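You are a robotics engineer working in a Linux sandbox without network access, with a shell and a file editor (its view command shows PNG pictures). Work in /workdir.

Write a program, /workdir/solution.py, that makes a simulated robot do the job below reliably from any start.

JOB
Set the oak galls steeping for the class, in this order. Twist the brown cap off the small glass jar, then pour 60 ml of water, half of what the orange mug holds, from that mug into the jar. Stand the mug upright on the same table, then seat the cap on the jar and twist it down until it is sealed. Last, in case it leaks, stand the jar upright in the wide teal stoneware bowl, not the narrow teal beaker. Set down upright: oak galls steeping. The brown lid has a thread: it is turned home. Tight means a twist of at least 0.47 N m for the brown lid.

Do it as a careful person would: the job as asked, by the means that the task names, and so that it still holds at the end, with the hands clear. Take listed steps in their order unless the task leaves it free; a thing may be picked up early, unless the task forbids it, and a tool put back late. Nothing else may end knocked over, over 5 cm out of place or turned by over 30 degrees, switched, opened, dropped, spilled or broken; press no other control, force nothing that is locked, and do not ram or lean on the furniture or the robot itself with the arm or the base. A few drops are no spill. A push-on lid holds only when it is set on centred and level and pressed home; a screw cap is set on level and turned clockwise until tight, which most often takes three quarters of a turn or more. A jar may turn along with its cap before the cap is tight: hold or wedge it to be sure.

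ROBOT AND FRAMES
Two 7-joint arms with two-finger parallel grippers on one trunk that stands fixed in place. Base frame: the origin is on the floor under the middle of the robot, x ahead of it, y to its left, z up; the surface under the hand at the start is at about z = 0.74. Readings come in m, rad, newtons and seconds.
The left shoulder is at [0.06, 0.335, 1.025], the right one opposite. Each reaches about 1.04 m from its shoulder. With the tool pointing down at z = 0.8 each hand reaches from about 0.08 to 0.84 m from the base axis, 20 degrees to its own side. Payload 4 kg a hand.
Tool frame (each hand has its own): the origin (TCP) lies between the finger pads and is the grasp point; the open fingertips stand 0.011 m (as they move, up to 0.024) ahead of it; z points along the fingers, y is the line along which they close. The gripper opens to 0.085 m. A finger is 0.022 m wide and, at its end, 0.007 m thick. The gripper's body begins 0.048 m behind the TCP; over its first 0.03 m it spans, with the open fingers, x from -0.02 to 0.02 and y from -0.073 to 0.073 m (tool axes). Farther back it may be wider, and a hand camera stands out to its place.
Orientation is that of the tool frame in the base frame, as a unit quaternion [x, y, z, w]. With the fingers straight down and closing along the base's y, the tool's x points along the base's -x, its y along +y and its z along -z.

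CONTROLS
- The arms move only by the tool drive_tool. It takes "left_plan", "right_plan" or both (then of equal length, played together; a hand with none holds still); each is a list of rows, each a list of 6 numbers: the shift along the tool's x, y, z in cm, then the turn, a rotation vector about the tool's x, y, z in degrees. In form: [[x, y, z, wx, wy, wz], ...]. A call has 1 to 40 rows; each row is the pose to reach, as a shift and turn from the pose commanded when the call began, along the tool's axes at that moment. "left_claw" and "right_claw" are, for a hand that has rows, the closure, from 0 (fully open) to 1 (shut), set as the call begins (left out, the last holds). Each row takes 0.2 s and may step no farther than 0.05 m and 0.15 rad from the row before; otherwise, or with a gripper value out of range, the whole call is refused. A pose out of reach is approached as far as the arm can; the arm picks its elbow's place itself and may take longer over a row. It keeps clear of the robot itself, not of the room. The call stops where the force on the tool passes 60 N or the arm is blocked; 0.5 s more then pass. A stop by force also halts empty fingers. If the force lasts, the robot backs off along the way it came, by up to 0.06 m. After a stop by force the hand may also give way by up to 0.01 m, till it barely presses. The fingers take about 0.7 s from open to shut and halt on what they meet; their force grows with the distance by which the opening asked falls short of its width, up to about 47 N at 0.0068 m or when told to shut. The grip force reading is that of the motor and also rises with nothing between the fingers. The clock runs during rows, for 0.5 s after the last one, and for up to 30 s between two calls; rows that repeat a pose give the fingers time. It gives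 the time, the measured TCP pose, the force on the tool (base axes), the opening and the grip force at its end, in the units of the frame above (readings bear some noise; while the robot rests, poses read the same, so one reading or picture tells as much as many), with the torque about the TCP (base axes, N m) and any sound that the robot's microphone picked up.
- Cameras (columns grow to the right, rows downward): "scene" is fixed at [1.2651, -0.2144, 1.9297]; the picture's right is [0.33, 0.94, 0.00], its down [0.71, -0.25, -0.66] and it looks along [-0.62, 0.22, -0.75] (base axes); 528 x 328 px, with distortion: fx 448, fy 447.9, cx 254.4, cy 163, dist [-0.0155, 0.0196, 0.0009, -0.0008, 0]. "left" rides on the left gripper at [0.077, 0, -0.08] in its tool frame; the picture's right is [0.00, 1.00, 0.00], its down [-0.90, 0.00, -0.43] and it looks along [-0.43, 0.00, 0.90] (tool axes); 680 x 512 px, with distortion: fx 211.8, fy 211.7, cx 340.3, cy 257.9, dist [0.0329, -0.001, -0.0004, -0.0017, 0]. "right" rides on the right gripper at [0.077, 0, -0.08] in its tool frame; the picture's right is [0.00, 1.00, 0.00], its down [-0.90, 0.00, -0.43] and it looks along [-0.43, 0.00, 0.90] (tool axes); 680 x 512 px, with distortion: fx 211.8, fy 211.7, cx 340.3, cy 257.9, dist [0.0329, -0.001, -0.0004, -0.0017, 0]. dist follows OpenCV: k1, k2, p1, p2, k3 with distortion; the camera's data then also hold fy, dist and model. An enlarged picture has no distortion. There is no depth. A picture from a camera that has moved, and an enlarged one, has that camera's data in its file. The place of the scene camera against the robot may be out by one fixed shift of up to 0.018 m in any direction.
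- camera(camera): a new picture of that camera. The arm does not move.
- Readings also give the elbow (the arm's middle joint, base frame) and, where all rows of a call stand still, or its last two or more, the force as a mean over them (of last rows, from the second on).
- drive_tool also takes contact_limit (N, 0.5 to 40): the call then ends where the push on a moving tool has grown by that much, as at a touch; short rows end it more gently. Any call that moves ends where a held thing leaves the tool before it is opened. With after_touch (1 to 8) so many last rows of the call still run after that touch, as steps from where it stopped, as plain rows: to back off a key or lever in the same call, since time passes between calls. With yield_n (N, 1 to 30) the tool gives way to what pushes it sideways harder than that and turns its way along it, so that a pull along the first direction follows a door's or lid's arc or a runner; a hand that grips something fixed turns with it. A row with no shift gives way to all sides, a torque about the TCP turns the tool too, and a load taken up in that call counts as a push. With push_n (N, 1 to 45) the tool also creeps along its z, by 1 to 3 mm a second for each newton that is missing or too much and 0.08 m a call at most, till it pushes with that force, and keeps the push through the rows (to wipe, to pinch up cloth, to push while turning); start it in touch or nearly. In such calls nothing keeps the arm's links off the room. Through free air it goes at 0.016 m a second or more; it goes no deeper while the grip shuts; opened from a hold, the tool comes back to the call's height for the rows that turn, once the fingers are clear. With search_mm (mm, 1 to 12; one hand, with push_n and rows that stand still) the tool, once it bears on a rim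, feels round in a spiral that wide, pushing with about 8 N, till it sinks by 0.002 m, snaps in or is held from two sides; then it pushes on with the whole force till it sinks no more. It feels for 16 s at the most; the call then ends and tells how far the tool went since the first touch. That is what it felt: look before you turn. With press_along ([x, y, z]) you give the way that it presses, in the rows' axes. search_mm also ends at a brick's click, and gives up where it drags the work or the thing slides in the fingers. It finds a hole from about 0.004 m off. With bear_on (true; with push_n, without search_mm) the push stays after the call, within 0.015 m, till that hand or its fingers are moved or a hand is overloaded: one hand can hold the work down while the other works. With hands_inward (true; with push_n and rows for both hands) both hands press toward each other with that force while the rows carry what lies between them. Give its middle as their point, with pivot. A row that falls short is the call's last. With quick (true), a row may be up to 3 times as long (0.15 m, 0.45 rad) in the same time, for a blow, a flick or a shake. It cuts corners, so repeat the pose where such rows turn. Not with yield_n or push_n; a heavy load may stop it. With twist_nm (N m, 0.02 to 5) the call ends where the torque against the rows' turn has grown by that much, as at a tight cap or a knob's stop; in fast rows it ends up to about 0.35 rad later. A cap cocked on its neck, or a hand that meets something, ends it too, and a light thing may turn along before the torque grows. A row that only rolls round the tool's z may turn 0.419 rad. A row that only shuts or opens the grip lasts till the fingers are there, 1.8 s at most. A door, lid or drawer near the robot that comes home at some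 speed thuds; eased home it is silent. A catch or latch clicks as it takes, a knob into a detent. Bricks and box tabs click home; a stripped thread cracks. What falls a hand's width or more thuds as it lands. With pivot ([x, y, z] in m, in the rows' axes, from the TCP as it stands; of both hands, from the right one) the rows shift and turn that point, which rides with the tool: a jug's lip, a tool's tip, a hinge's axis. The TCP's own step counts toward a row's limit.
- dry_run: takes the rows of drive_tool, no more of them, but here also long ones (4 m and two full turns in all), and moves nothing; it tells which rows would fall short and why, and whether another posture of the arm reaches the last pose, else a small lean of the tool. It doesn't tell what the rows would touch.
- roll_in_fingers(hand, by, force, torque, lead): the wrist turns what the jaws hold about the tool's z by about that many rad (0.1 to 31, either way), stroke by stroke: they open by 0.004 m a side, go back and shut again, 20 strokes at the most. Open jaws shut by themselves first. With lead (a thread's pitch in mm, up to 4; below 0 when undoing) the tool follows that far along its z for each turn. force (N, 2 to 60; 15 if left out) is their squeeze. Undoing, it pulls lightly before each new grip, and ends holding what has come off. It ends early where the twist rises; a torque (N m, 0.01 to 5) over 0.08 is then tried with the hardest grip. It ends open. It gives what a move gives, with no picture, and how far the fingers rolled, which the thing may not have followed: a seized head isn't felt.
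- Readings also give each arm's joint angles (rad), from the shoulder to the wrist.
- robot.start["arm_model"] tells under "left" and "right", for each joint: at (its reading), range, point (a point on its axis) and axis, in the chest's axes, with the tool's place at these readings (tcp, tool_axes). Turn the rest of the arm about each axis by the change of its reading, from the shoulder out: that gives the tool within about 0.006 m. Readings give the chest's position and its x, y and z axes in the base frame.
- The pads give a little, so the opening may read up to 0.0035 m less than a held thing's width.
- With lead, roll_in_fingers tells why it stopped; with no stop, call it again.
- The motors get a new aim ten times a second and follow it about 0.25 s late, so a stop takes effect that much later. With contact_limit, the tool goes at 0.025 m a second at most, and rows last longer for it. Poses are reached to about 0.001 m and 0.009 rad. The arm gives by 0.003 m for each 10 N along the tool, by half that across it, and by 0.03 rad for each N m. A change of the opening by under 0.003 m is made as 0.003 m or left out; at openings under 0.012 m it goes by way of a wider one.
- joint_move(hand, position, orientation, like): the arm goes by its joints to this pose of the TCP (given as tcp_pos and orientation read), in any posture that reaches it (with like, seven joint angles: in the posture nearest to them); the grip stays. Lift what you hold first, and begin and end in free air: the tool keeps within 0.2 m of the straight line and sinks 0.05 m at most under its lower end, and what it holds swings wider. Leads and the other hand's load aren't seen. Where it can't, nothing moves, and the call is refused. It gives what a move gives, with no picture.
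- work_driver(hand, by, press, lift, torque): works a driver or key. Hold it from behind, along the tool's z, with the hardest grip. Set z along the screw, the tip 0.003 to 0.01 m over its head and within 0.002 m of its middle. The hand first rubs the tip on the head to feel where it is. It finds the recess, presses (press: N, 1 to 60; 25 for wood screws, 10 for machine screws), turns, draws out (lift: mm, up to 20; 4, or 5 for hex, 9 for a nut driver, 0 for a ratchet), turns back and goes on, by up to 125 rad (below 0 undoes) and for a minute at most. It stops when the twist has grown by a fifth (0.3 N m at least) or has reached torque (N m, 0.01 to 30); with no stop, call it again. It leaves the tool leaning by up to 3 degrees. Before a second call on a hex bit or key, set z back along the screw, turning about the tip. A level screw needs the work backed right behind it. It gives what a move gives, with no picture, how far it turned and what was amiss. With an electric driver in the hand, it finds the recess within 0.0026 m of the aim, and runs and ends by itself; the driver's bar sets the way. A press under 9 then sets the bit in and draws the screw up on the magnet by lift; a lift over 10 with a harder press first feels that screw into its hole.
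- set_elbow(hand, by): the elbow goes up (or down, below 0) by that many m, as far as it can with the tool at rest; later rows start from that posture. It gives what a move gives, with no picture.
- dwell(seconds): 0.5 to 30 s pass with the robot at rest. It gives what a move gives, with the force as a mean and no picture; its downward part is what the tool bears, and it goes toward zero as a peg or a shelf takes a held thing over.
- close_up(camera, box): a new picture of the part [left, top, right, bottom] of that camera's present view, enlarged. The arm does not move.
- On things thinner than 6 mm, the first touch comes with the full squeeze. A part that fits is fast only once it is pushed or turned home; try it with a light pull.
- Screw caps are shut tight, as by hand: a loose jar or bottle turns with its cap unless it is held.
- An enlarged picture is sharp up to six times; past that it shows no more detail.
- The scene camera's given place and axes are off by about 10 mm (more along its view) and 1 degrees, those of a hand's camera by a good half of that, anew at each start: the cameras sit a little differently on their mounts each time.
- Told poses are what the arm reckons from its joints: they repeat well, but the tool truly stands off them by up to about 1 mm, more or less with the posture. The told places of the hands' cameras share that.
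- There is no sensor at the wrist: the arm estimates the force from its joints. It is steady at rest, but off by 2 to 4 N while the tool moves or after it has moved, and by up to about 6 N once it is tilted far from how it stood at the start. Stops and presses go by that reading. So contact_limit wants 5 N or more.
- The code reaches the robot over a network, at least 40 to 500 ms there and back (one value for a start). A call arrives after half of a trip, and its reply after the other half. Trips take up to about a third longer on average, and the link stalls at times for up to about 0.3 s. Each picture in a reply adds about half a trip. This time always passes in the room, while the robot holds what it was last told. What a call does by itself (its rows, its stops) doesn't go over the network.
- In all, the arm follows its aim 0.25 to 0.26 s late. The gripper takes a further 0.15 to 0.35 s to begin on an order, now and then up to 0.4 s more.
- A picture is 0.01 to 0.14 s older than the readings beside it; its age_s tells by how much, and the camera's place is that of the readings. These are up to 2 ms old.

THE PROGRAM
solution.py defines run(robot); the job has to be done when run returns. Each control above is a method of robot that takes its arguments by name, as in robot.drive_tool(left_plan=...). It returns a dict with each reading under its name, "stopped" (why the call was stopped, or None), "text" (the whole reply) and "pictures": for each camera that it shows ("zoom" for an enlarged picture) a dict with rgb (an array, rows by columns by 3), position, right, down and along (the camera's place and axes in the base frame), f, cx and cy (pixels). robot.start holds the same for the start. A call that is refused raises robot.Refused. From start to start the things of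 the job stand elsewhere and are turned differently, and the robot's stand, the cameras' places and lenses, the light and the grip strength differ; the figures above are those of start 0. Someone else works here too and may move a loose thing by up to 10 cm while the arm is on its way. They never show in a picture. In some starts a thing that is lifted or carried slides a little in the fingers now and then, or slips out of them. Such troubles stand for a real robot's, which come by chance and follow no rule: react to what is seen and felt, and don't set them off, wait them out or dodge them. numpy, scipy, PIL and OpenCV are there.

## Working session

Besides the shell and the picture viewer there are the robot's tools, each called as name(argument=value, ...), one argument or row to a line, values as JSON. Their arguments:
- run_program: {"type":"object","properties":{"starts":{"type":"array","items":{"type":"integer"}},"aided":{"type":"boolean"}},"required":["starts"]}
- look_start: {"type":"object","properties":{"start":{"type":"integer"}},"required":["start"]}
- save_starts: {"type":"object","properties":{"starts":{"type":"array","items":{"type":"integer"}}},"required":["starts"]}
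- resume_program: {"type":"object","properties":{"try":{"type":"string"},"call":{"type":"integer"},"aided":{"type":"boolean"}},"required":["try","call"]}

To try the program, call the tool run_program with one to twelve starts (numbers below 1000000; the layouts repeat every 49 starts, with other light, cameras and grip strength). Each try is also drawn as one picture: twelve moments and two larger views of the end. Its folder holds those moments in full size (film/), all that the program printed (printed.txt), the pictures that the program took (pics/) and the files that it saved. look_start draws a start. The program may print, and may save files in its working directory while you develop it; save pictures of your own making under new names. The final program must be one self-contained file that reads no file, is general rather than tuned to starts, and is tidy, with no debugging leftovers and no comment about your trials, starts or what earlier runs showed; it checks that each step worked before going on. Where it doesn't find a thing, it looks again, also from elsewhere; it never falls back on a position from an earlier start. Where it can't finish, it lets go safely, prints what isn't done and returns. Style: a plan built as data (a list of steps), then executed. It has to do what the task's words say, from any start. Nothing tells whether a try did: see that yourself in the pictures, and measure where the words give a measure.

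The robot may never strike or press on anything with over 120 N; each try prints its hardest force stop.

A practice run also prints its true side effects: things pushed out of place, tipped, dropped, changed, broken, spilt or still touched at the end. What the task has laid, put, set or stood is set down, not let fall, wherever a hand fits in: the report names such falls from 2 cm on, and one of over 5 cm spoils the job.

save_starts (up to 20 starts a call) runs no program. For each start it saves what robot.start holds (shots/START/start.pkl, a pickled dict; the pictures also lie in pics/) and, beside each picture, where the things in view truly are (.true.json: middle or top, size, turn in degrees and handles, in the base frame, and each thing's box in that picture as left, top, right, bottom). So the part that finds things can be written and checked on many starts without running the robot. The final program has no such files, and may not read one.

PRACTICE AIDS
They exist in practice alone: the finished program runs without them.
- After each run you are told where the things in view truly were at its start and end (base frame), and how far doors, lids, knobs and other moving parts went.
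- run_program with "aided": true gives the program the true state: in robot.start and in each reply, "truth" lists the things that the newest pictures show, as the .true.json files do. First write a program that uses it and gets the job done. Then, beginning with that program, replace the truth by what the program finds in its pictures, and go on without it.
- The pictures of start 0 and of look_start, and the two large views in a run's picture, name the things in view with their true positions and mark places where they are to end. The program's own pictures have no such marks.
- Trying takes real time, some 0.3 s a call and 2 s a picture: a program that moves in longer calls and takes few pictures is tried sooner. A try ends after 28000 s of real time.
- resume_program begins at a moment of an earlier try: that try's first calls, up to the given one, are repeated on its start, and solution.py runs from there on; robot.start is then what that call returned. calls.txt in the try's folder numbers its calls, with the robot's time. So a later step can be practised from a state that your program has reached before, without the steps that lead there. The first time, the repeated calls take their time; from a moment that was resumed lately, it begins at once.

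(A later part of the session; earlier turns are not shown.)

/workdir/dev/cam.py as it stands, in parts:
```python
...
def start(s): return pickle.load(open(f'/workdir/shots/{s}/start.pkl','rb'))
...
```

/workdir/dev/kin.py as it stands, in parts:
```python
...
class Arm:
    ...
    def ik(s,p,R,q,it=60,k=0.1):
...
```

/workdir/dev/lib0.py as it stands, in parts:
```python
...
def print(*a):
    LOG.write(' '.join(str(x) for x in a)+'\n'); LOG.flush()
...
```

View /workdir/dev/m.png

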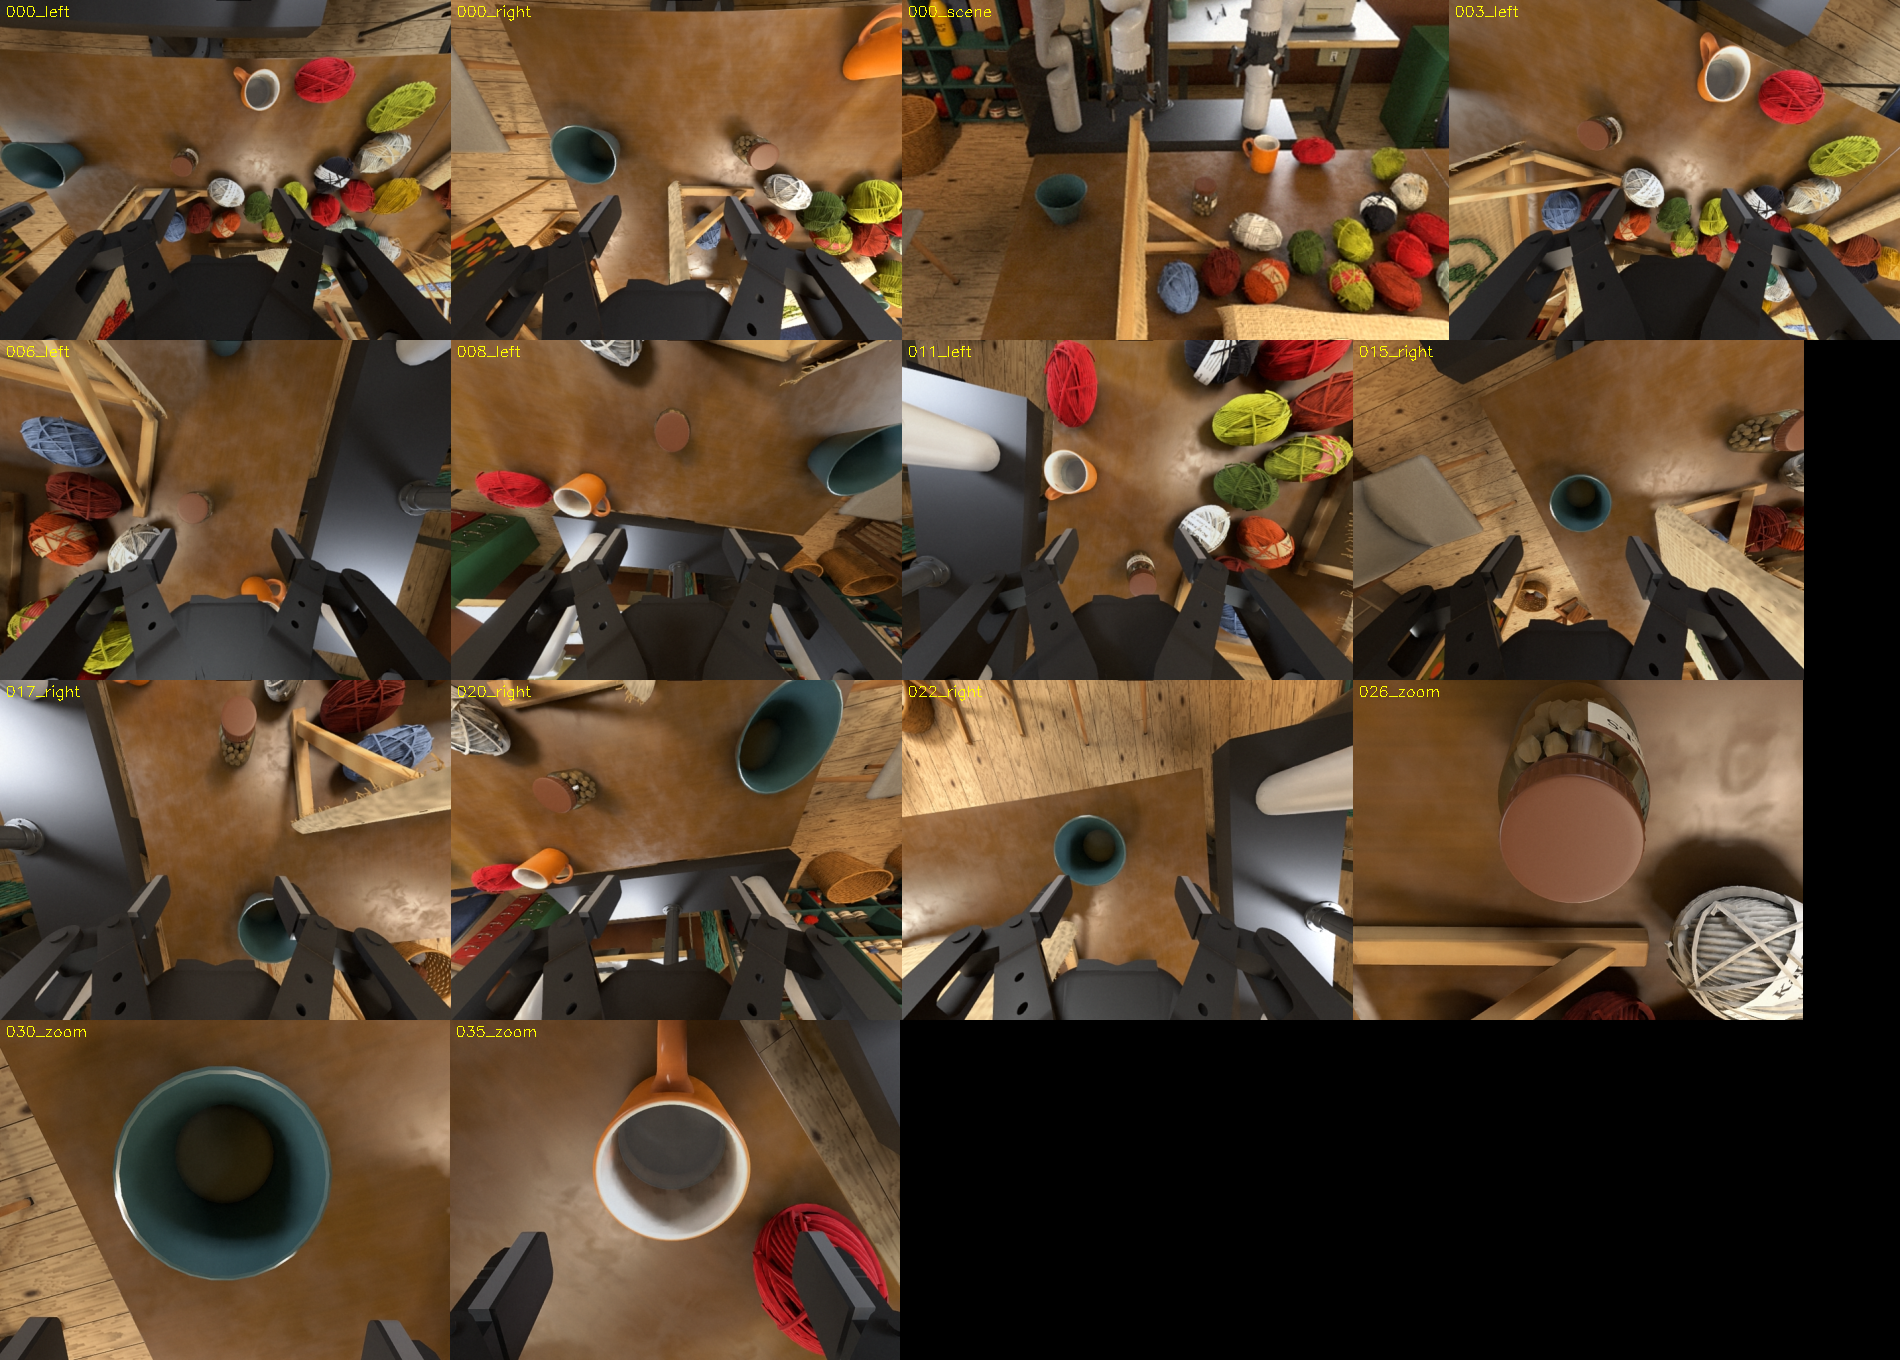

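```bash
cd /workdir; python - <<'E'
import pickle,numpy as np
D=pickle.load(open('runs/028_start17/data.pkl','rb'))
for d in D[:3]+D[-3:]:
    p=d['pic']; print(d['tag'],d['hand'],d['tool'][0],{k:(v.tolist() if hasattr(v,'tolist') else v) for k,v in p.items() if k!='rgb'})
import cv2
print(cv2.imdecode(D[-1]['pic']['rgb'],1).shape)
st=pickle.load(open('shots/17/start.pkl','rb')); print(st['left_joint angles'],st['left_tcp_pos'])
for s in range(60):
    st=pickle.load(open(f'shots/{s}/start.pkl','rb')); print(s,st['left_joint angles'],st['right_joint angles'])
E
head -c 1500 runs/028_start17/calls.txt
```

```text
start left [0.3967 0.233  1.0996] {'position': [0.3205, 0.2324, 1.1796], 'right': [0.0004, 1.0, -0.0024], 'down': [0.9023, 0.0007, 0.4311], 'along': [0.4311, -0.0023, -0.9023], 'f': 211.8, 'cx': 340.3, 'cy': 257.9, 'fy': 211.7, 'dist': [0.0329, -0.001, -0.0004, -0.0017, 0.0], 'model': 'radial', 'age_s': 0.044}
start right [ 0.4528 -0.0816  1.0717] {'position': [0.3757, -0.0821, 1.1522], 'right': [0.0004, 1.0, -0.0024], 'down': [0.9027, 0.0006, 0.4303], 'along': [0.4303, -0.0024, -0.9027], 'f': 211.8, 'cx': 340.3, 'cy': 257.9, 'fy': 211.7, 'dist': [0.0329, -0.001, -0.0004, -0.0017, 0.0], 'model': 'radial', 'age_s': 0.026}
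survey left [0.4391 0.2706 1.04  ] {'position': [0.3681, 0.2432, 1.1204], 'right': [-0.3431, 0.9393, -0.0008], 'down': [0.8501, 0.3108, 0.4251], 'along': [0.3996, 0.1451, -0.9051], 'f': 211.8, 'cx': 340.3, 'cy': 257.9, 'fy': 211.7, 'dist': [0.0329, -0.001, -0.0004, -0.0017, 0.0], 'model': 'radial', 'age_s': 0.041}
jar right [0.5576 0.0943 0.9501] {'position': [0.4574, 0.0934, 0.9992], 'right': [-0.0022, 1.0, -0.0017], 'down': [0.6979, 0.0027, 0.7162], 'along': [0.7162, 0.0004, -0.6979], 'f': 677.8, 'cx': 337.2, 'cy': 416.8, 'age_s': 0.033}
bowl right [ 0.4255 -0.1898  0.9994] {'position': [0.348, -0.1857, 1.0802], 'right': [0.0616, 0.9981, -0.0031], 'down': [0.8997, -0.0542, 0.4332], 'along': [0.4322, -0.0294, -0.9013], 'f': 608.9, 'cx': 337.3, 'cy': 346.5, 'age_s': 0.033}
mug left [0.4476 0.221  0.9094] {'position': [0.4485, 0.1434, 0.99], 'right': [-1.0, -0.0042, -0.0004], 'down': [-0.004, 0.9032, 0.4294], 'along': [-0.0014, 0.4294, -0.9032], 'f': 536.5, 'cx': 338.9, 'cy': 258.6, 'age_s': 0.024}
(513, 680, 3)
[2.229, -0.387, 1.531, 1.621, 0.387, 1.538, 2.428] [0.3967, 0.233, 1.0996]
0 [-0.059, 0.131, -0.428, 1.37, 0.054, 1.653, 2.782] [-0.157, 0.304, -0.799, 1.414, 0.216, 1.511, 2.512]
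1 [0.639, 0.18, -0.03, 1.306, 0.005, 1.656, 2.475] [-0.387, 0.319, -1.026, 1.536, 0.274, 1.44, 2.489]
2 [0.093, 0.274, -0.487, 1.288, 0.127, 1.611, 2.583] [2.354, -0.37, 1.587, 1.391, 0.375, 1.731, 2.436]
3 [-0.003, 0.281, -0.604, 1.354, 0.159, 1.552, 2.557] [-0.723, 0.527, -1.381, 1.435, 0.52, 1.592, 2.524]
4 [-0.49, 0.311, -0.808, 1.485, 0.223, 1.442, 2.82] [-0.141, 0.316, -0.794, 1.428, 0.223, 1.489, 2.496]
5 [0.03, 0.3, -0.609, 1.255, 0.171, 1.637, 2.536] [-0.88, 0.318, -1.536, 1.375, 0.323, 1.744, 2.543]
6 [-0.476, 0.264, -1.093, 1.29, 0.236, 1.723, 2.576] [-0.157, 0.314, -0.813, 1.414, 0.227, 1.508, 2.496]
7 [0.435, 0.208, -0.314, 1.236, 0.065, 1.709, 2.41] [-0.848, 0.412, -1.62, 1.477, 0.415, 1.677, 2.412]
8 [-0.209, 0.241, -0.387, 1.527, 0.091, 1.393, 2.958] [0.691, 0.209, 0.003, 1.285, -0.002, 1.649, 2.456]
9 [0.456, 0.447, -0.293, 0.981, 0.127, 1.73, 2.44] [-0.834, 0.499, -1.419, 1.485, 0.492, 1.571, 2.58]
10 [0.532, 0.192, -0.173, 1.286, 0.033, 1.665, 2.442] [2.115, -0.457, 1.276, 1.464, 0.447, 1.792, 2.374]
11 [0.255, 0.363, -0.421, 1.269, 0.147, 1.539, 2.485] [-0.648, 0.607, -1.424, 1.428, 0.6, 1.606, 2.417]
12 [0.204, 0.365, -0.473, 1.353, 0.166, 1.461, 2.471] [-0.702, 0.278, -1.306, 1.4, 0.265, 1.662, 2.569]
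13 [-0.206, 0.389, -0.972, 1.421, 0.323, 1.496, 2.391] [-0.881, 0.356, -1.536, 1.559, 0.354, 1.569, 2.487]
14 [0.126, 0.316, -0.511, 1.272, 0.152, 1.59, 2.529] [-0.435, 0.302, -1.066, 1.492, 0.264, 1.503, 2.512]
15 [0.215, 0.326, -0.424, 1.208, 0.133, 1.634, 2.531] [-0.686, 0.466, -1.262, 1.424, 0.442, 1.566, 2.597]
16 [0.312, 0.358, -0.351, 1.189, 0.12, 1.614, 2.506] [-0.737, 0.522, -1.382, 1.445, 0.511, 1.585, 2.532]
17 [2.229, -0.387, 1.531, 1.621, 0.387, 1.538, 2.428] [0.34, 0.394, -0.346, 1.306, 0.133, 1.463, 2.464]
18 [0.0, 0.253, -0.564, 1.271, 0.134, 1.656, 2.604] [0.035, 0.26, -0.536, 1.276, 0.133, 1.641, 2.595]
19 [0.691, 0.187, 0.026, 1.323, -0.005, 1.63, 2.477] [-0.649, 0.503, -1.264, 1.452, 0.478, 1.529, 2.546]
20 [0.41, 0.412, -0.297, 1.171, 0.117, 1.573, 2.459] [-0.642, 0.298, -1.293, 1.377, 0.288, 1.676, 2.532]
21 [-0.155, 0.33, -0.829, 1.428, 0.241, 1.491, 2.477] [-0.545, 0.323, -1.208, 1.482, 0.3, 1.545, 2.489]
22 [0.506, 0.211, -0.23, 1.304, 0.047, 1.634, 2.414] [-0.778, 0.503, -1.414, 1.408, 0.499, 1.639, 2.566]
23 [0.215, 0.332, -0.436, 1.227, 0.138, 1.611, 2.517] [0.494, 0.098, -0.112, 1.401, 0.012, 1.646, 2.538]
24 [0.0, 0.257, -0.539, 1.468, 0.131, 1.45, 2.599] [-0.534, 0.365, -1.223, 1.566, 0.342, 1.454, 2.431]
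25 [0.565, 0.11, -0.042, 1.337, 0.003, 1.695, 2.536] [-0.321, 0.386, -0.77, 1.393, 0.265, 1.47, 2.704]
26 [0.33, 0.414, -0.368, 1.356, 0.148, 1.4, 2.445] [2.166, -0.534, 1.286, 1.625, 0.513, 1.665, 2.272]
27 [0.489, 0.436, -0.216, 0.948, 0.093, 1.765, 2.477] [2.019, -0.679, 1.325, 1.682, 0.656, 1.635, 2.429]
28 [-0.017, 0.077, -0.3, 1.454, 0.023, 1.614, 2.861] [0.246, 0.34, -0.41, 1.208, 0.134, 1.62, 2.513]
29 [-0.517, 0.269, -1.115, 1.429, 0.243, 1.59, 2.562] [0.007, 0.363, -0.693, 1.421, 0.232, 1.438, 2.443]
30 [-0.122, 0.159, -0.524, 1.564, 0.08, 1.44, 2.737] [0.578, 0.157, -0.077, 1.382, 0.012, 1.606, 2.485]
31 [0.18, 0.36, -0.508, 1.295, 0.173, 1.531, 2.473] [2.194, -0.534, 1.234, 1.482, 0.518, 1.817, 2.269]
32 [-0.773, 0.332, -1.155, 1.37, 0.304, 1.632, 2.801] [0.541, 0.108, -0.068, 1.351, 0.007, 1.682, 2.534]
33 [0.595, 0.101, 0.002, 1.333, 0.0, 1.707, 2.548] [2.236, -0.539, 1.264, 1.482, 0.527, 1.801, 2.257]
34 [0.019, 0.298, -0.604, 1.351, 0.168, 1.541, 2.534] [0.604, 0.12, -0.012, 1.391, 0.002, 1.63, 2.524]
35 [0.215, 0.061, -0.363, 1.405, 0.023, 1.681, 2.567] [-0.646, 0.545, -1.346, 1.405, 0.529, 1.597, 2.494]
36 [0.716, 0.239, 0.003, 1.243, -0.002, 1.66, 2.429] [-0.923, 0.562, -1.56, 1.529, 0.562, 1.602, 2.524]
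37 [2.29, -0.75, 1.382, 1.564, 0.742, 1.702, 2.286] [0.675, 0.305, -0.105, 1.484, 0.033, 1.353, 2.358]
38 [-0.024, 0.265, -0.606, 1.335, 0.15, 1.585, 2.58] [-0.269, 0.225, -0.806, 1.347, 0.162, 1.637, 2.627]
39 [0.304, 0.367, -0.374, 1.206, 0.131, 1.59, 2.491] [1.95, -0.422, 1.21, 1.524, 0.401, 1.759, 2.45]
40 [1.052, 0.363, 1.508, 1.47, -0.361, 1.642, -2.716] [0.389, 0.379, -0.274, 1.203, 0.101, 1.574, 2.498]
41 [-0.002, 0.202, -0.48, 1.319, 0.093, 1.642, 2.677] [-0.066, 0.26, -0.653, 1.264, 0.157, 1.669, 2.587]
42 [-0.723, 0.269, -1.281, 1.543, 0.258, 1.52, 2.58] [0.37, 0.408, -0.312, 1.351, 0.126, 1.4, 2.461]
43 [0.67, 0.161, 0.033, 1.267, -0.005, 1.714, 2.505] [2.087, -0.698, 1.33, 1.646, 0.677, 1.665, 2.389]
44 [0.246, 0.365, -0.426, 1.326, 0.148, 1.482, 2.48] [0.569, 0.07, 0.002, 1.384, 0.0, 1.689, 2.574]
45 [-0.852, 0.572, -1.292, 1.396, 0.546, 1.571, 2.751] [0.803, 0.361, -0.003, 1.4, 0.0, 1.381, 2.335]
46 [0.279, 0.367, -0.398, 1.25, 0.14, 1.553, 2.485] [1.943, -0.569, 1.278, 1.478, 0.56, 1.806, 2.571]
47 [0.517, 0.208, -0.215, 1.293, 0.044, 1.644, 2.419] [-0.681, 0.283, -1.302, 1.393, 0.274, 1.665, 2.559]
48 [0.045, 0.22, -0.454, 1.349, 0.096, 1.593, 2.655] [0.564, 0.077, -0.01, 1.372, 0.0, 1.695, 2.566]
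49 [-0.145, 0.202, -0.634, 1.403, 0.12, 1.573, 2.663] [0.066, 0.328, -0.593, 1.332, 0.182, 1.536, 2.499]
50 [0.248, 0.346, -0.415, 1.194, 0.138, 1.628, 2.508] [-0.81, 0.342, -1.503, 1.417, 0.344, 1.689, 2.494]
51 [0.216, 0.328, -0.428, 1.206, 0.134, 1.634, 2.525] [-0.745, 0.574, -1.484, 1.412, 0.574, 1.655, 2.471]
52 [0.3, 0.36, -0.365, 1.225, 0.126, 1.578, 2.499] [-0.684, 0.363, -1.417, 1.442, 0.363, 1.637, 2.449]
53 [-0.742, 0.438, -1.576, 1.44, 0.442, 1.691, 2.363] [0.632, 0.161, -0.019, 1.318, 0.003, 1.663, 2.492]
54 [0.211, 0.325, -0.412, 1.319, 0.127, 1.524, 2.531] [-0.813, 0.569, -1.485, 1.508, 0.567, 1.578, 2.489]
55 [0.525, 0.106, -0.086, 1.386, 0.009, 1.649, 2.532] [0.094, 0.311, -0.548, 1.255, 0.161, 1.62, 2.529]
56 [0.009, 0.353, -0.679, 1.41, 0.22, 1.454, 2.459] [-0.646, 0.531, -1.318, 1.421, 0.511, 1.573, 2.51]
57 [-1.045, 0.358, -1.71, 1.459, 0.358, 1.724, 2.524] [0.066, 0.311, -0.571, 1.314, 0.166, 1.564, 2.524]
58 [0.637, 0.236, -0.093, 1.194, 0.023, 1.712, 2.417] [0.489, 0.323, 1.026, 1.497, -0.276, 1.477, -2.601]
59 [0.654, 0.169, 0.003, 1.279, 0.0, 1.693, 2.491] [-0.302, 0.25, -0.878, 1.377, 0.192, 1.6, 2.587]
1 2.5 s drive_tool
2 4.0 s drive_tool
3 4.3 s camera
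4 7.5 s drive_tool
5 7.9 s camera
6 11.5 s drive_tool
7 11.9 s camera
8 15.5 s drive_tool
9 15.8 s camera
10 19.7 s drive_tool
11 21.7 s drive_tool
12 22.1 s camera
13 25.5 s drive_tool
14 25.9 s camera
15 29.5 s drive_tool
16 29.8 s camera
17 33.5 s drive_tool
18 33.8 s camera
19 40.2 s drive_tool
20 43.6 s drive_tool
21 44.0 s close_up
22 47.9 s drive_tool
23 49.4 s drive_tool
24 49.7 s close_up
25 51.6 s drive_tool
26 54.8 s drive_tool
27 56.1 s drive_tool
28 56.4 s close_up
```

```bash
cd /workdir; cat > dev/v1.py <<'E'
import itertools
import cv2
import numpy as np
from scipy.optimize import least_squares
from scipy.spatial.transform import Rotation

class View:
    """A picture with the geometry of its camera, corrected for how the camera really sits on its mount."""

    def __init__(self, picture, mount_error=np.zeros(6)):
        axes = np.array([picture["right"], picture["down"], picture["along"]]).T
        self.rgb = picture["rgb"]
        self.origin = picture["position"] + axes @ mount_error[:3]
        self.axes = axes @ Rotation.from_rotvec(mount_error[3:]).as_matrix()
        self.focal = np.array([picture["f"], picture.get("fy", picture["f"])])
        self.centre = np.array([picture["cx"], picture["cy"]])
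        self.dist = np.array(picture.get("dist", np.zeros(5)), float)

    def pixels(self, points):
        local = (points - self.origin) @ self.axes
        depth = np.maximum(local[..., 2], 1e-3)
        x, y = np.clip(local[..., 0] / depth, -3, 3), np.clip(local[..., 1] / depth, -3, 3)
        k1, k2, p1, p2, k3 = self.dist
        r2 = x * x + y * y
        gain = 1 + r2 * (k1 + r2 * (k2 + r2 * k3))
        bent = [x * gain + 2 * p1 * x * y + p2 * (r2 + 2 * x * x), y * gain + p1 * (r2 + 2 * y * y) + 2 * p2 * x * y]
        return np.stack(bent, -1) * self.focal + self.centre

    def colours(self, points):
        at = self.pixels(points).astype(np.float32)
        return cv2.remap(self.rgb.astype(np.float32), at[..., 0], at[..., 1], cv2.INTER_LINEAR, borderMode=cv2.BORDER_CONSTANT)

    def sight_lines(self, pixels):
        """Unit rays through the pixels, in the camera's axes."""
        lens = np.array([[self.focal[0], 0, self.centre[0]], [0, self.focal[1], self.centre[1]], [0, 0, 1]])
        flat = cv2.undistortPointsIter(pixels.reshape(-1, 1, 2), lens, self.dist, None, None, (3, 30, 1e-9))
        rays = np.c_[flat.reshape(-1, 2), np.ones(len(pixels))]
        return rays / np.linalg.norm(rays, axis=1, keepdims=True)


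def calibrate(pictures,dbg=False):
    sift = cv2.SIFT_create(3000, contrastThreshold=0.015)
    features = []
    for picture in pictures:
        points, signatures = sift.detectAndCompute(cv2.cvtColor(picture["rgb"], cv2.COLOR_RGB2GRAY), None)
        features.append((View(picture).sight_lines(np.array([p.pt for p in points])), np.sqrt(signatures)))
    pairs = []
    for i, j in itertools.combinations(range(len(pictures)), 2):
        found = cv2.BFMatcher().knnMatch(features[i][1], features[j][1], k=2)
        index = np.array([(a.queryIdx, a.trainIdx) for a, b in found if a.distance < 0.8 * b.distance], int).reshape(-1, 2)
        a, b = features[i][0][index[:, 0]], features[j][0][index[:, 1]]
        moved = np.linalg.norm(a - b, axis=1) > 0.03
        pairs.append((i, j, a[moved], b[moved]))

    def misses(error):
        views = [View(picture, error) for picture in pictures]
        out = []
        for i, j, a, b in pairs:
            a, b, base = a @ views[i].axes.T, b @ views[j].axes.T, views[j].origin - views[i].origin
            spread = np.hypot(np.linalg.norm(np.cross(base, a), axis=1), np.linalg.norm(np.cross(base, b), axis=1))
            out.append(np.cross(a, b) @ base / spread)
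        return np.concatenate(out)

    error, prior = np.zeros(6), np.repeat([0.006, 0.01], 3)
    for noise in (0.02, 0.008, 0.003, 0.0015):
        good = np.abs(misses(error)) < 4 * noise
        r = least_squares(lambda e: np.r_[misses(e)[good] / noise, 0.5*e / prior], error, x_scale=prior, loss="cauchy"); error=r.x
    if dbg: return error,good.sum(),np.sqrt(np.diag(np.linalg.inv(r.jac.T@r.jac))),np.median(np.abs(misses(error)[good]))
    return error
E
cat > dev/data.py <<'E'
import pickle,cv2,glob,numpy as np
def load(f):
    D=pickle.load(open(f,'rb'))
    for d in D: d['pic']['rgb']=cv2.imdecode(d['pic']['rgb'],1)
    return D
def tru(d):
    T=d['truth']; a=np.radians(T['mug']['yaw'])
    return dict(jar=np.array(T['oak gall jar']['centre'][:2]),bowl=np.array(T['stoneware bowl']['centre'][:2]),mug=np.array(T['mug']['centre'][:2])-0.019*np.array([np.cos(a),np.sin(a)]),handle=T['mug']['yaw'])
E
cat > dev/t2.py <<'E'
import sys,time; sys.path.insert(0,'dev')
from v1 import *; from data import *
np.set_printoptions(precision=1,suppress=True,linewidth=200)
C={}
for f in sorted(glob.glob('runs/028_*/data.pkl')):
    D=load(f)
    for h in ('left','right'):
        t=time.time(); e,n,sd,med=calibrate([d['pic'] for d in D if d['hand']==h and d['tag'] in('start','survey')],True)
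        C[f,h]=e; print(f[9:16],h,n,e*1000,sd*1000,'%.4f %.1fs'%(med,time.time()-t))
pickle.dump(C,open('dev/cal.pkl','wb'))
E
python dev/t2.py
```

```text
start1/ left 256 [ 0.2 -5.3 -0.1  2.   4.   0.8] [0.3 0.5 1.1 0.9 0.5 1.1] 0.0010 1.5s
start1/ right 749 [-6.3  1.1  7.2  0.3 -0.1 -6.3] [0.2 0.3 0.9 0.4 0.3 0.9] 0.0005 0.9s
start11 left 283 [ -1.2   1.  -10.6  -6.5  -5.    9.2] [0.2 0.5 0.9 1.  0.4 0.8] 0.0005 0.9s
start11 right 392 [-1.9  2.  10.7  8.3  1.9  6.3] [0.8 1.5 4.4 0.6 0.9 2.7] 0.0007 2.0s
start12 left 319 [  1.7   4.1 -10.1   3.2  -7.4   7.8] [0.2 0.2 0.8 0.5 0.5 0.7] 0.0008 1.0s
start12 right 614 [  4.1   2.6 -14.9   6.8   0.4  -0.7] [0.2 0.5 1.  0.4 0.6 1.6] 0.0005 0.9s
start17 left 344 [ 2.3 -2.3 -5.5 -4.5  3.1 -1.6] [0.4 0.7 1.3 0.9 0.7 1.6] 0.0009 1.2s
start17 right 455 [ 0.3 -1.7  5.6 -2.8  6.5 -5.9] [0.2 0.3 0.9 0.6 0.3 0.7] 0.0003 1.8s
start21 left 304 [ 3.   1.6  6.1  3.3 -8.1 -2.9] [0.2 0.5 0.8 0.9 0.5 0.8] 0.0009 0.9s
start21 right 379 [ 1.6  0.8 -0.5  7.7 -2.4 -5.1] [0.3 0.7 1.5 0.7 0.8 2.2] 0.0007 1.0s
start31 left 283 [ 5.3  0.8 -4.6  1.4 -4.5  4.2] [0.2 0.4 0.8 0.5 0.4 0.9] 0.0006 1.3s
start31 right 805 [ 5.9  0.1 -1.  -3.9 -2.6 -0.9] [0.4 0.8 1.6 0.4 0.5 1.3] 0.0005 1.2s
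start33 left 229 [-5.7 -2.7 -0.4  0.5 -0.4  4.1] [0.4 0.5 1.2 0.9 0.7 1.4] 0.0011 1.0s
start33 right 527 [ 2.1  0.3 -0.7 -7.  10.9 13.7] [0.4 0.6 1.1 0.5 0.9 2.1] 0.0005 0.9s
start38 left 320 [ 3.9  4.7  9.4  0.  -3.1 -1.6] [0.3 0.6 1.1 0.8 0.6 1. ] 0.0007 1.5s
start38 right 524 [  1.8   1.5  -4.9   0.5 -14.4  -3.1] [0.3 0.8 1.6 0.6 0.7 1.9] 0.0007 1.2s
start42 left 299 [-1.3  8.6 -8.5 -2.5 12.6  6.5] [0.4 0.7 1.2 1.1 0.9 1.9] 0.0009 0.8s
start42 right 239 [ 4.4  3.4 -0.7  1.  -6.5 -6.5] [0.3 0.3 0.9 0.7 0.5 1.2] 0.0004 0.8s
start44 left 207 [ -4.2   2.5 -12.3 -18.7   3.6  -3.1] [0.2 0.3 0.9 0.5 0.4 0.9] 0.0008 1.8s
start44 right 238 [ 1.3 -1.5 17.1 -5.8 -0.9 -1.4] [0.3 0.5 1.1 0.6 0.7 2.2] 0.0005 0.8s
start45 left 318 [-0.1 -4.2 -7.3 -0.2  5.6  0.4] [0.3 0.8 1.3 0.9 0.7 1.2] 0.0008 0.9s
start45 right 292 [ -8.8  -1.   -5.1 -10.5  -4.   -5. ] [0.4 0.7 1.3 0.7 0.5 1. ] 0.0006 0.9s
start48 left 378 [  1.5   4.1   2.4  -0.3   1.1 -14.5] [0.3 0.4 0.9 0.6 0.5 1.1] 0.0006 1.5s
start48 right 372 [  0.7   7.   -2.8 -10.8   9.3   1.7] [0.2 0.2 0.8 0.5 0.6 1.7] 0.0009 1.0s
```

```bash
cd /workdir; cat > dev/v2.py <<'E'
from v1 import *
from collections import namedtuple
Rim = namedtuple("Rim", "height radius")
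RIMS=dict(jar=Rim(0.8405,0.0295),mug=Rim(0.835,0.0375),bowl=Rim(0.830,0.0675))
def grid(low, high, step, height):
    x, y = np.meshgrid(np.arange(low[0], high[0], step), np.arange(low[1], high[1], step), indexing="ij")
    return np.stack([x, y, np.full_like(x, height)], -1)

def ring_evidence(view, points, radius, step):
    """For each point of a level grid, how well the edges around it line up to a circle of that radius (-1 to 1)."""
    image = view.colours(points)
    seen = cv2.erode(cv2.blur(image.max(-1),(3,3)).__gt__(0).astype(np.uint8), np.ones((9, 9), np.uint8))
    image = cv2.GaussianBlur(np.sqrt(image + 4), (0, 0), 0.8)
    gx, gy = np.gradient(image, axis=(0, 1))
    twice = (gx * gx - gy * gy).sum(-1), 2 * (gx * gy).sum(-1)
    energy = cv2.GaussianBlur((gx * gx + gy * gy).sum(-1), (0, 0), 1.0) + 0.02
    n = int(radius / step) + 5
    x, y = np.mgrid[-n:n + 1, -n:n + 1]
    ring = np.exp(-0.5 * ((np.hypot(x, y) - radius / step) / 0.9) ** 2)
    angle = 2 * np.arctan2(y, x)
    return sum(cv2.filter2D(part * seen / energy, -1, (ring * wave(angle) / ring.sum()).astype(np.float32), borderType=cv2.BORDER_CONSTANT)
               for part, wave in zip(twice, (np.cos, np.sin)))
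E
cat > dev/t3.py <<'E'
import sys,time; sys.path.insert(0,'dev')
from v2 import *; from data import *
np.set_printoptions(precision=2,suppress=True,linewidth=200)
C=pickle.load(open('dev/cal.pkl','rb'))
ims=[]
for f in sorted(glob.glob('runs/028_*/data.pkl')):
    D=load(f); T=tru(D[-1]); V=[View(d['pic'],C[f,d['hand']]) for d in D if d['tag'] in('start','survey')]
    o=f[9:16]; row=[]
    for n,r in RIMS.items():
        P=grid((0.12,-0.6),(0.95,0.55),0.002,r.height)
        E=np.array([ring_evidence(v,P,r.radius,0.002) for v in V]); 
        E=np.array([cv2.dilate(e,np.ones((3,3))) for e in E])
        S=np.sort(E,0)[-4:].mean(0); S=cv2.GaussianBlur(S,(0,0),1)
        d=np.linalg.norm(P[...,:2]-T[n],axis=-1); i=np.unravel_index(np.argmax(np.where(d<0.015,S,-1)),S.shape); j=np.unravel_index(np.argmax(np.where(d>0.03,S,-1)),S.shape)
        o+=f" | {n} {S[i]:.2f} err {(P[i][:2]-T[n])*1000} other {S[j]:.2f} {P[j][:2]}"; row.append(np.clip(S*300,0,255))
    print(o); ims.append(np.hstack(row))
cv2.imwrite('dev/m.png',np.vstack(ims[:3]))
E
time python dev/t3.py
```

```text
start1/ | jar 0.50 err [-1.  0.] other 0.79 [0.5  0.04] | mug 0.98 err [-2.12 -1.29] other 0.47 [ 0.43 -0.12] | bowl 1.04 err [-3.  0.] other 0.35 [0.48 0.04]
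start11 | jar 0.70 err [0. 2.] other 0.85 [ 0.55 -0.07] | mug 0.98 err [-1.01  0.97] other 0.44 [ 0.74 -0.39] | bowl 0.66 err [0. 2.] other 0.34 [ 0.55 -0.03]
start12 | jar 0.98 err [ 0. -2.] other 0.69 [ 0.33 -0.03] | mug 0.99 err [-0.76 -0.74] other 0.57 [ 0.74 -0.26] | bowl 0.85 err [-5.  0.] other 0.30 [0.74 0.2 ]
start17 | jar 0.88 err [ 2. -2.] other 0.85 [0.45 0.21] | mug 0.98 err [ 0. -1.] other 0.53 [ 0.44 -0.17] | bowl 1.02 err [-1. -3.] other 0.38 [ 0.4  -0.17]
start21 | jar 0.89 err [1. 2.] other 0.79 [0.33 0.32] | mug 0.99 err [-1.03  0.23] other 0.50 [ 0.37 -0.14] | bowl 1.00 err [-1.  1.] other 0.32 [ 0.33 -0.12]
start31 | jar 0.54 err [-3. -2.] other 0.85 [ 0.53 -0.04] | mug 1.01 err [-0.99 -1.66] other 0.53 [ 0.51 -0.28] | bowl 0.92 err [-2. -1.] other 0.41 [ 0.52 -0.27]
start33 | jar 0.82 err [0. 1.] other 0.79 [0.27 0.06] | mug 0.99 err [-1.34  1.99] other 0.56 [ 0.53 -0.28] | bowl 0.94 err [0. 2.] other 0.34 [ 0.53 -0.27]
start38 | jar 0.85 err [-1.  0.] other 0.81 [ 0.36 -0.08] | mug 1.02 err [-1.27 -2.51] other 0.51 [ 0.52 -0.33] | bowl 0.79 err [-6.  2.] other 0.30 [0.61 0.25]
start42 | jar 0.85 err [ 1. -1.] other 0.77 [0.31 0.32] | mug 1.01 err [-2.43 -0.17] other 0.54 [ 0.49 -0.25] | bowl 0.94 err [ 0. -2.] other 0.41 [ 0.47 -0.25]
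start44 | jar 0.69 err [ 0. -1.] other 0.86 [0.32 0.22] | mug 0.95 err [-2.19 -0.26] other 0.51 [ 0.35 -0.37] | bowl 0.65 err [0. 5.] other 0.38 [ 0.34 -0.37]
start45 | jar 0.76 err [1. 1.] other 0.80 [0.44 0.24] | mug 1.01 err [-0.38 -0.79] other 0.50 [ 0.37 -0.09] | bowl 1.00 err [-2.  0.] other 0.33 [0.62 0.05]
start48 | jar 0.79 err [-1. -2.] other 0.92 [0.49 0.33] | mug 0.99 err [2.03 2.22] other 0.51 [ 0.37 -0.14] | bowl 0.93 err [-2. -3.] other 0.34 [0.61 0.29][ WARN:0@22.316] global loadsave.cpp:1063 imwrite_ Unsupported depth image for selected encoder is fallbacked to CV_8U.

real	0m22.741s
user	0m21.600s
sys	0m0.982s
```

```bash
cd /workdir; cat > dev/t4.py <<'E'
import sys,time; sys.path.insert(0,'dev')
from v2 import *; from data import *
np.set_printoptions(precision=2,suppress=True,linewidth=200)
C=pickle.load(open('dev/cal.pkl','rb'))
rows=[]
for f in sorted(glob.glob('runs/028_*/data.pkl')):
    D=load(f); T=tru(D[-1]); row=[]
    for d in D:
        v=View(d['pic'],C[f,d['hand']])
        if d['tag'] in('start','survey'): n='jar'; h=0.05
        else: n=d['tag']; h=dict(jar=0.05,mug=0.085,bowl=0.09)[n]
        im=v.colours(grid(T[n]-h,T[n]+h,h/65,RIMS[n].height))[:130,:130]; row.append(im)
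    rows.append(np.hstack(row))
cv2.imwrite('dev/m.png',np.vstack(rows)[...,::-1].astype(np.uint8))
E
time python dev/t4.py
```

```text
real	0m2.606s
user	0m1.979s
sys	0m0.185s
```

View /workdir/dev/m.png

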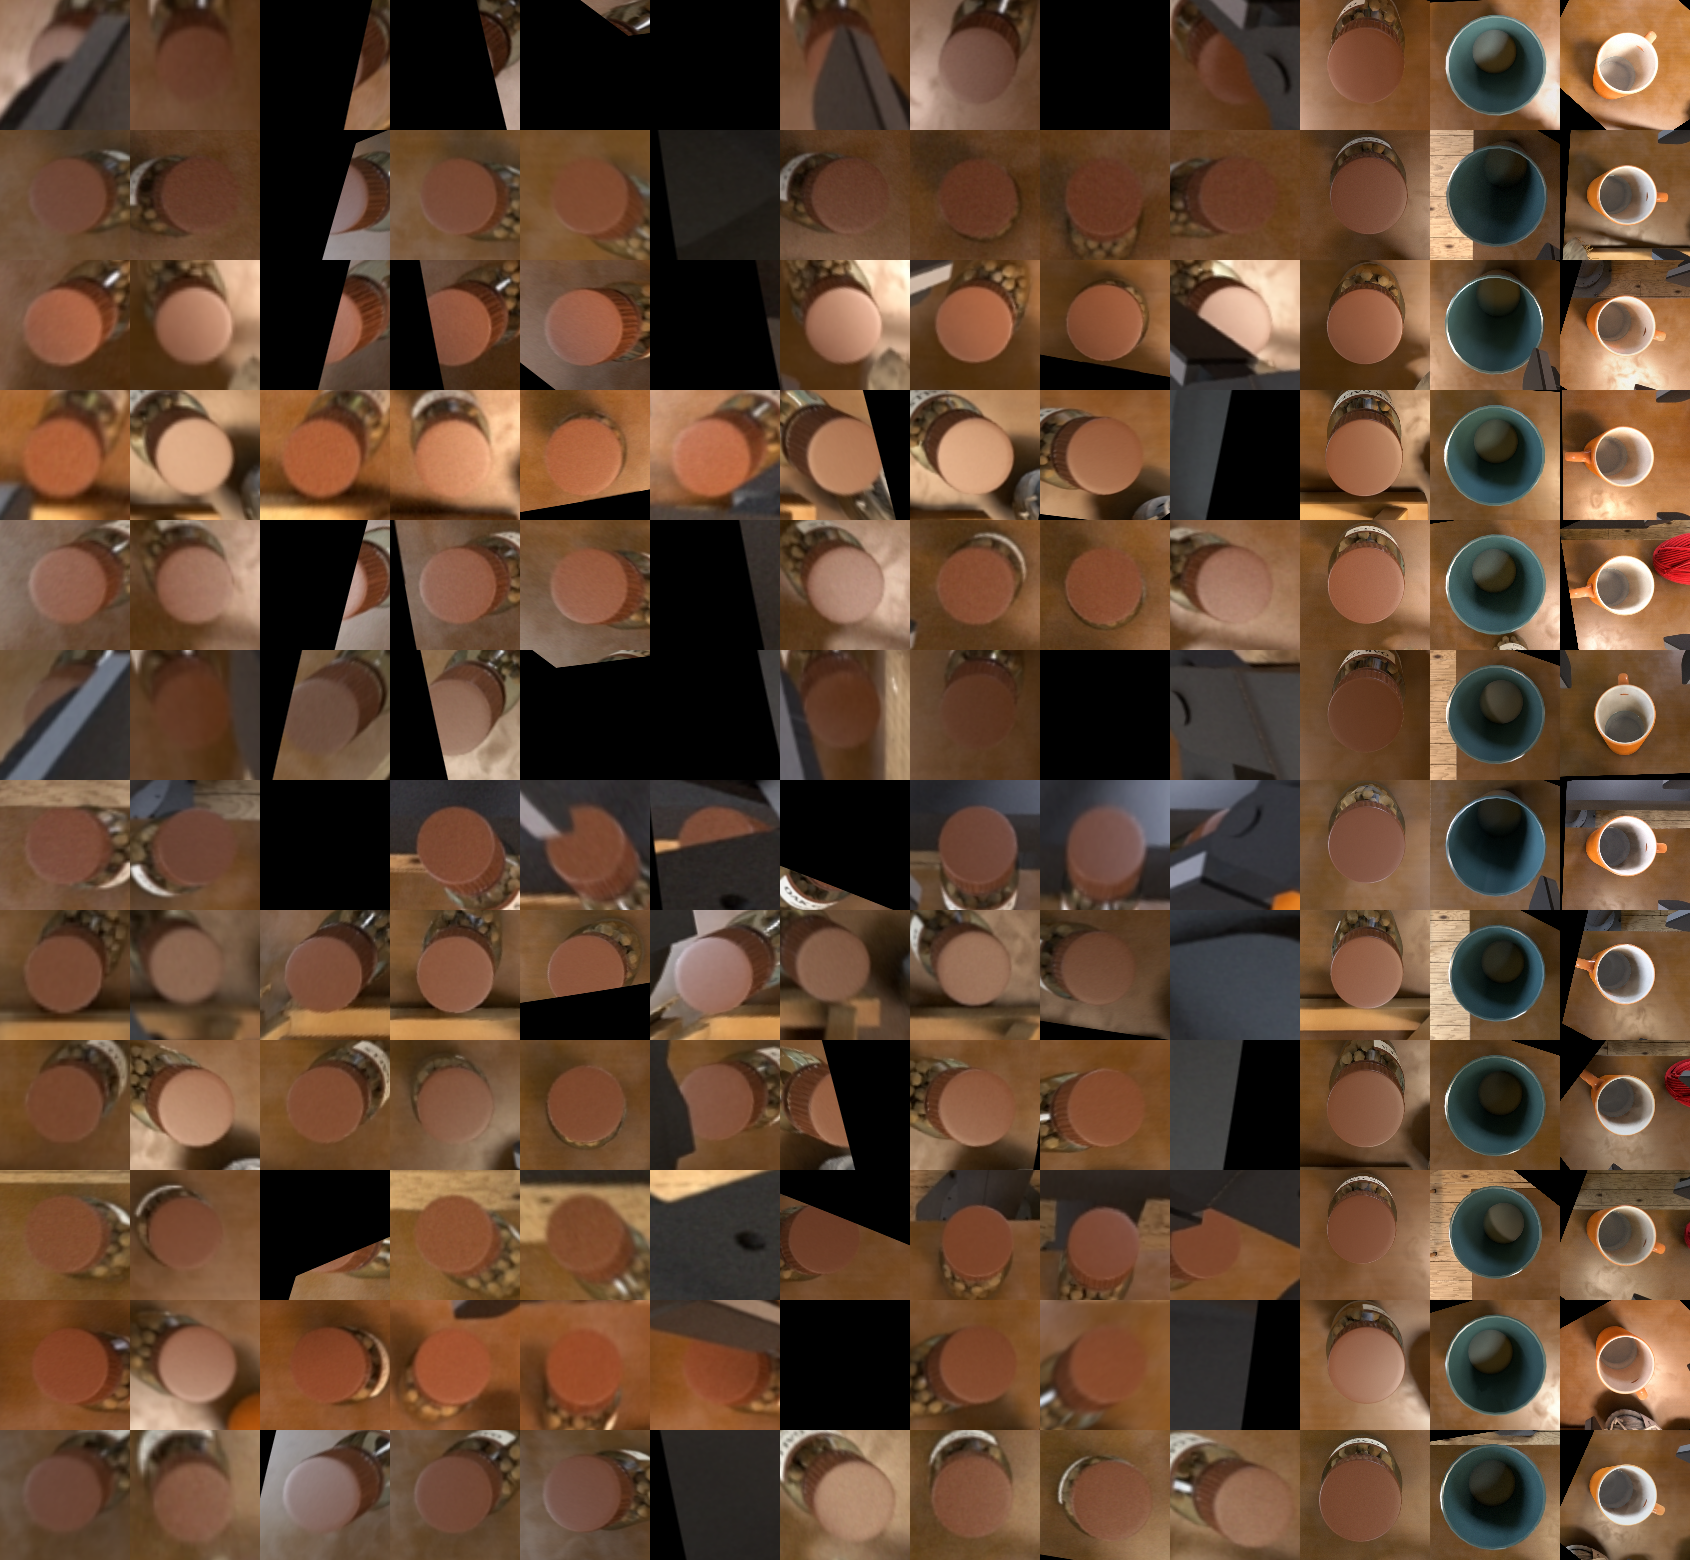

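```bash
cd /workdir/dev; cat > k3.py <<'E'
from kin import *
from cam import start
np.set_printoptions(precision=2,suppress=True,linewidth=200)
st=start(0); a=Arm(st,'left')
def R(yaw,lean,tip=0): return Rot.from_euler('ZXY',[yaw,tip,180+lean],degrees=True).as_matrix()
def follow(q,A,B,n=15,k=0.0):
    A=np.array(A,float);B=np.array(B,float)
    for t in np.linspace(0,1,n):
        X=A+(B-A)*t; q,e,P=a.ik(X[:3],R(*X[3:]),q,10,k)
    return q,e,P
a.lo[6]=-4;a.hi[6]=4
for Q in ([0.315,0.10],[0.33,0.13],[0.32,0.05],[0.35,0.15]):
  for yaw in (80,70,60,50):
    u=R(yaw,75)[:,2]; G=np.r_[Q,0.793]
    out=[]
    for back in (0.065,0):
        p=G-back*u; w=p-0.31*u; az=-np.arctan2(w[1]-0.335,w[0]-0.06)
        q,e,P=a.ik(p,R(yaw,75),[az,0.9,0,2.0,-1.5,1.5,2.9],80,0)
        # elbow straight up: j3=0
        for _ in range(30):
            q[2]=0; q,e,P=a.ik(p,R(yaw,75),q,3,0)
        out.append(f"{q} e{e:.3f} w{w}")
    print(Q,yaw,*out)
E
python k3.py
```

```text
[0.315, 0.1] 80 [-0.38  1.14  0.    2.13 -1.05  1.24  3.26] e0.000 w[0.38 0.46 0.89] [-0.21  1.2   0.    2.2  -1.26  1.22  3.39] e0.000 w[0.37 0.39 0.87]
[0.315, 0.1] 70 [-0.29  1.13  0.    1.97 -0.93  1.33  3.11] e0.000 w[0.44 0.44 0.89] [-0.15  1.18  0.    2.05 -1.1   1.27  3.22] e0.000 w[0.42 0.38 0.87]
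[0.315, 0.1] 60 [-0.19  1.15  0.    1.8  -0.83  1.44  3.  ] e0.000 w[0.5  0.41 0.89] [-0.07  1.18  0.    1.91 -0.96  1.34  3.1 ] e0.000 w[0.46 0.36 0.87]
[0.315, 0.1] 50 [-0.1   1.17  0.    1.64 -0.74  1.55  2.91] e0.000 w[0.55 0.38 0.89] [-0.    1.19  0.    1.77 -0.84  1.43  3.  ] e0.000 w[0.51 0.33 0.87]
[0.33, 0.13] 80 [-0.44  1.13  0.    2.05 -0.96  1.28  3.18] e0.000 w[0.39 0.49 0.89] [-0.29  1.19  0.    2.13 -1.16  1.23  3.31] e0.000 w[0.38 0.42 0.87]
[0.33, 0.13] 70 [-0.34  1.14  0.    1.89 -0.86  1.38  3.05] e0.000 w[0.45 0.47 0.89] [-0.22  1.17  0.    1.99 -1.01  1.3   3.16] e0.000 w[0.43 0.41 0.87]
[0.33, 0.13] 60 [-0.25  1.16  0.    1.73 -0.77  1.49  2.96] e0.000 w[0.51 0.44 0.89] [-0.14  1.18  0.    1.85 -0.88  1.38  3.05] e0.000 w[0.48 0.39 0.87]
[0.33, 0.13] 50 [-0.15  1.19  0.    1.57 -0.69  1.6   2.89] e0.000 w[0.56 0.41 0.89] [-0.07  1.2   0.    1.72 -0.78  1.47  2.98] e0.000 w[0.52 0.36 0.87]
[0.32, 0.05] 80 [-0.24  1.14  0.    2.16 -1.21  1.25  3.3 ] e0.000 w[0.38 0.41 0.89] [-0.05  1.2   0.    2.2  -1.42  1.26  3.41] e0.000 w[0.37 0.34 0.87]
[0.32, 0.05] 70 [-0.16  1.13  0.    1.99 -1.06  1.32  3.12] e0.000 w[0.44 0.39 0.89] [-0.01  1.18  0.    2.05 -1.24  1.28  3.22] e0.000 w[0.42 0.33 0.87]
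[0.32, 0.05] 60 [-0.08  1.14  0.    1.81 -0.94  1.42  2.99] e0.000 w[0.5  0.36 0.89] [ 0.05  1.18  0.    1.9  -1.08  1.34  3.08] e0.000 w[0.47 0.31 0.87]
[0.32, 0.05] 50 [ 0.    1.18  0.    1.63 -0.84  1.53  2.89] e0.000 w[0.55 0.33 0.89] [ 0.11  1.19  0.    1.75 -0.95  1.43  2.97] e0.000 w[0.51 0.28 0.87]
[0.35, 0.15] 80 [-0.47  1.13  0.    1.97 -0.92  1.33  3.11] e0.000 w[0.41 0.51 0.89] [-0.33  1.18  0.    2.06 -1.09  1.27  3.22] e0.000 w[0.4  0.44 0.87]
[0.35, 0.15] 70 [-0.37  1.15  0.    1.8  -0.82  1.44  3.  ] e0.000 w[0.47 0.49 0.89] [-0.26  1.18  0.    1.91 -0.96  1.34  3.1 ] e0.000 w[0.45 0.43 0.87]
[0.35, 0.15] 60 [-0.28  1.17  0.    1.64 -0.74  1.55  2.92] e0.000 w[0.53 0.46 0.89] [-0.18  1.19  0.    1.78 -0.84  1.43  3.  ] e0.000 w[0.5  0.41 0.87]
[0.35, 0.15] 50 [-0.19  1.21  0.    1.48 -0.66  1.66  2.86] e0.000 w[0.58 0.43 0.89] [-0.1   1.21  0.    1.64 -0.74  1.52  2.94] e0.000 w[0.54 0.38 0.87]
```

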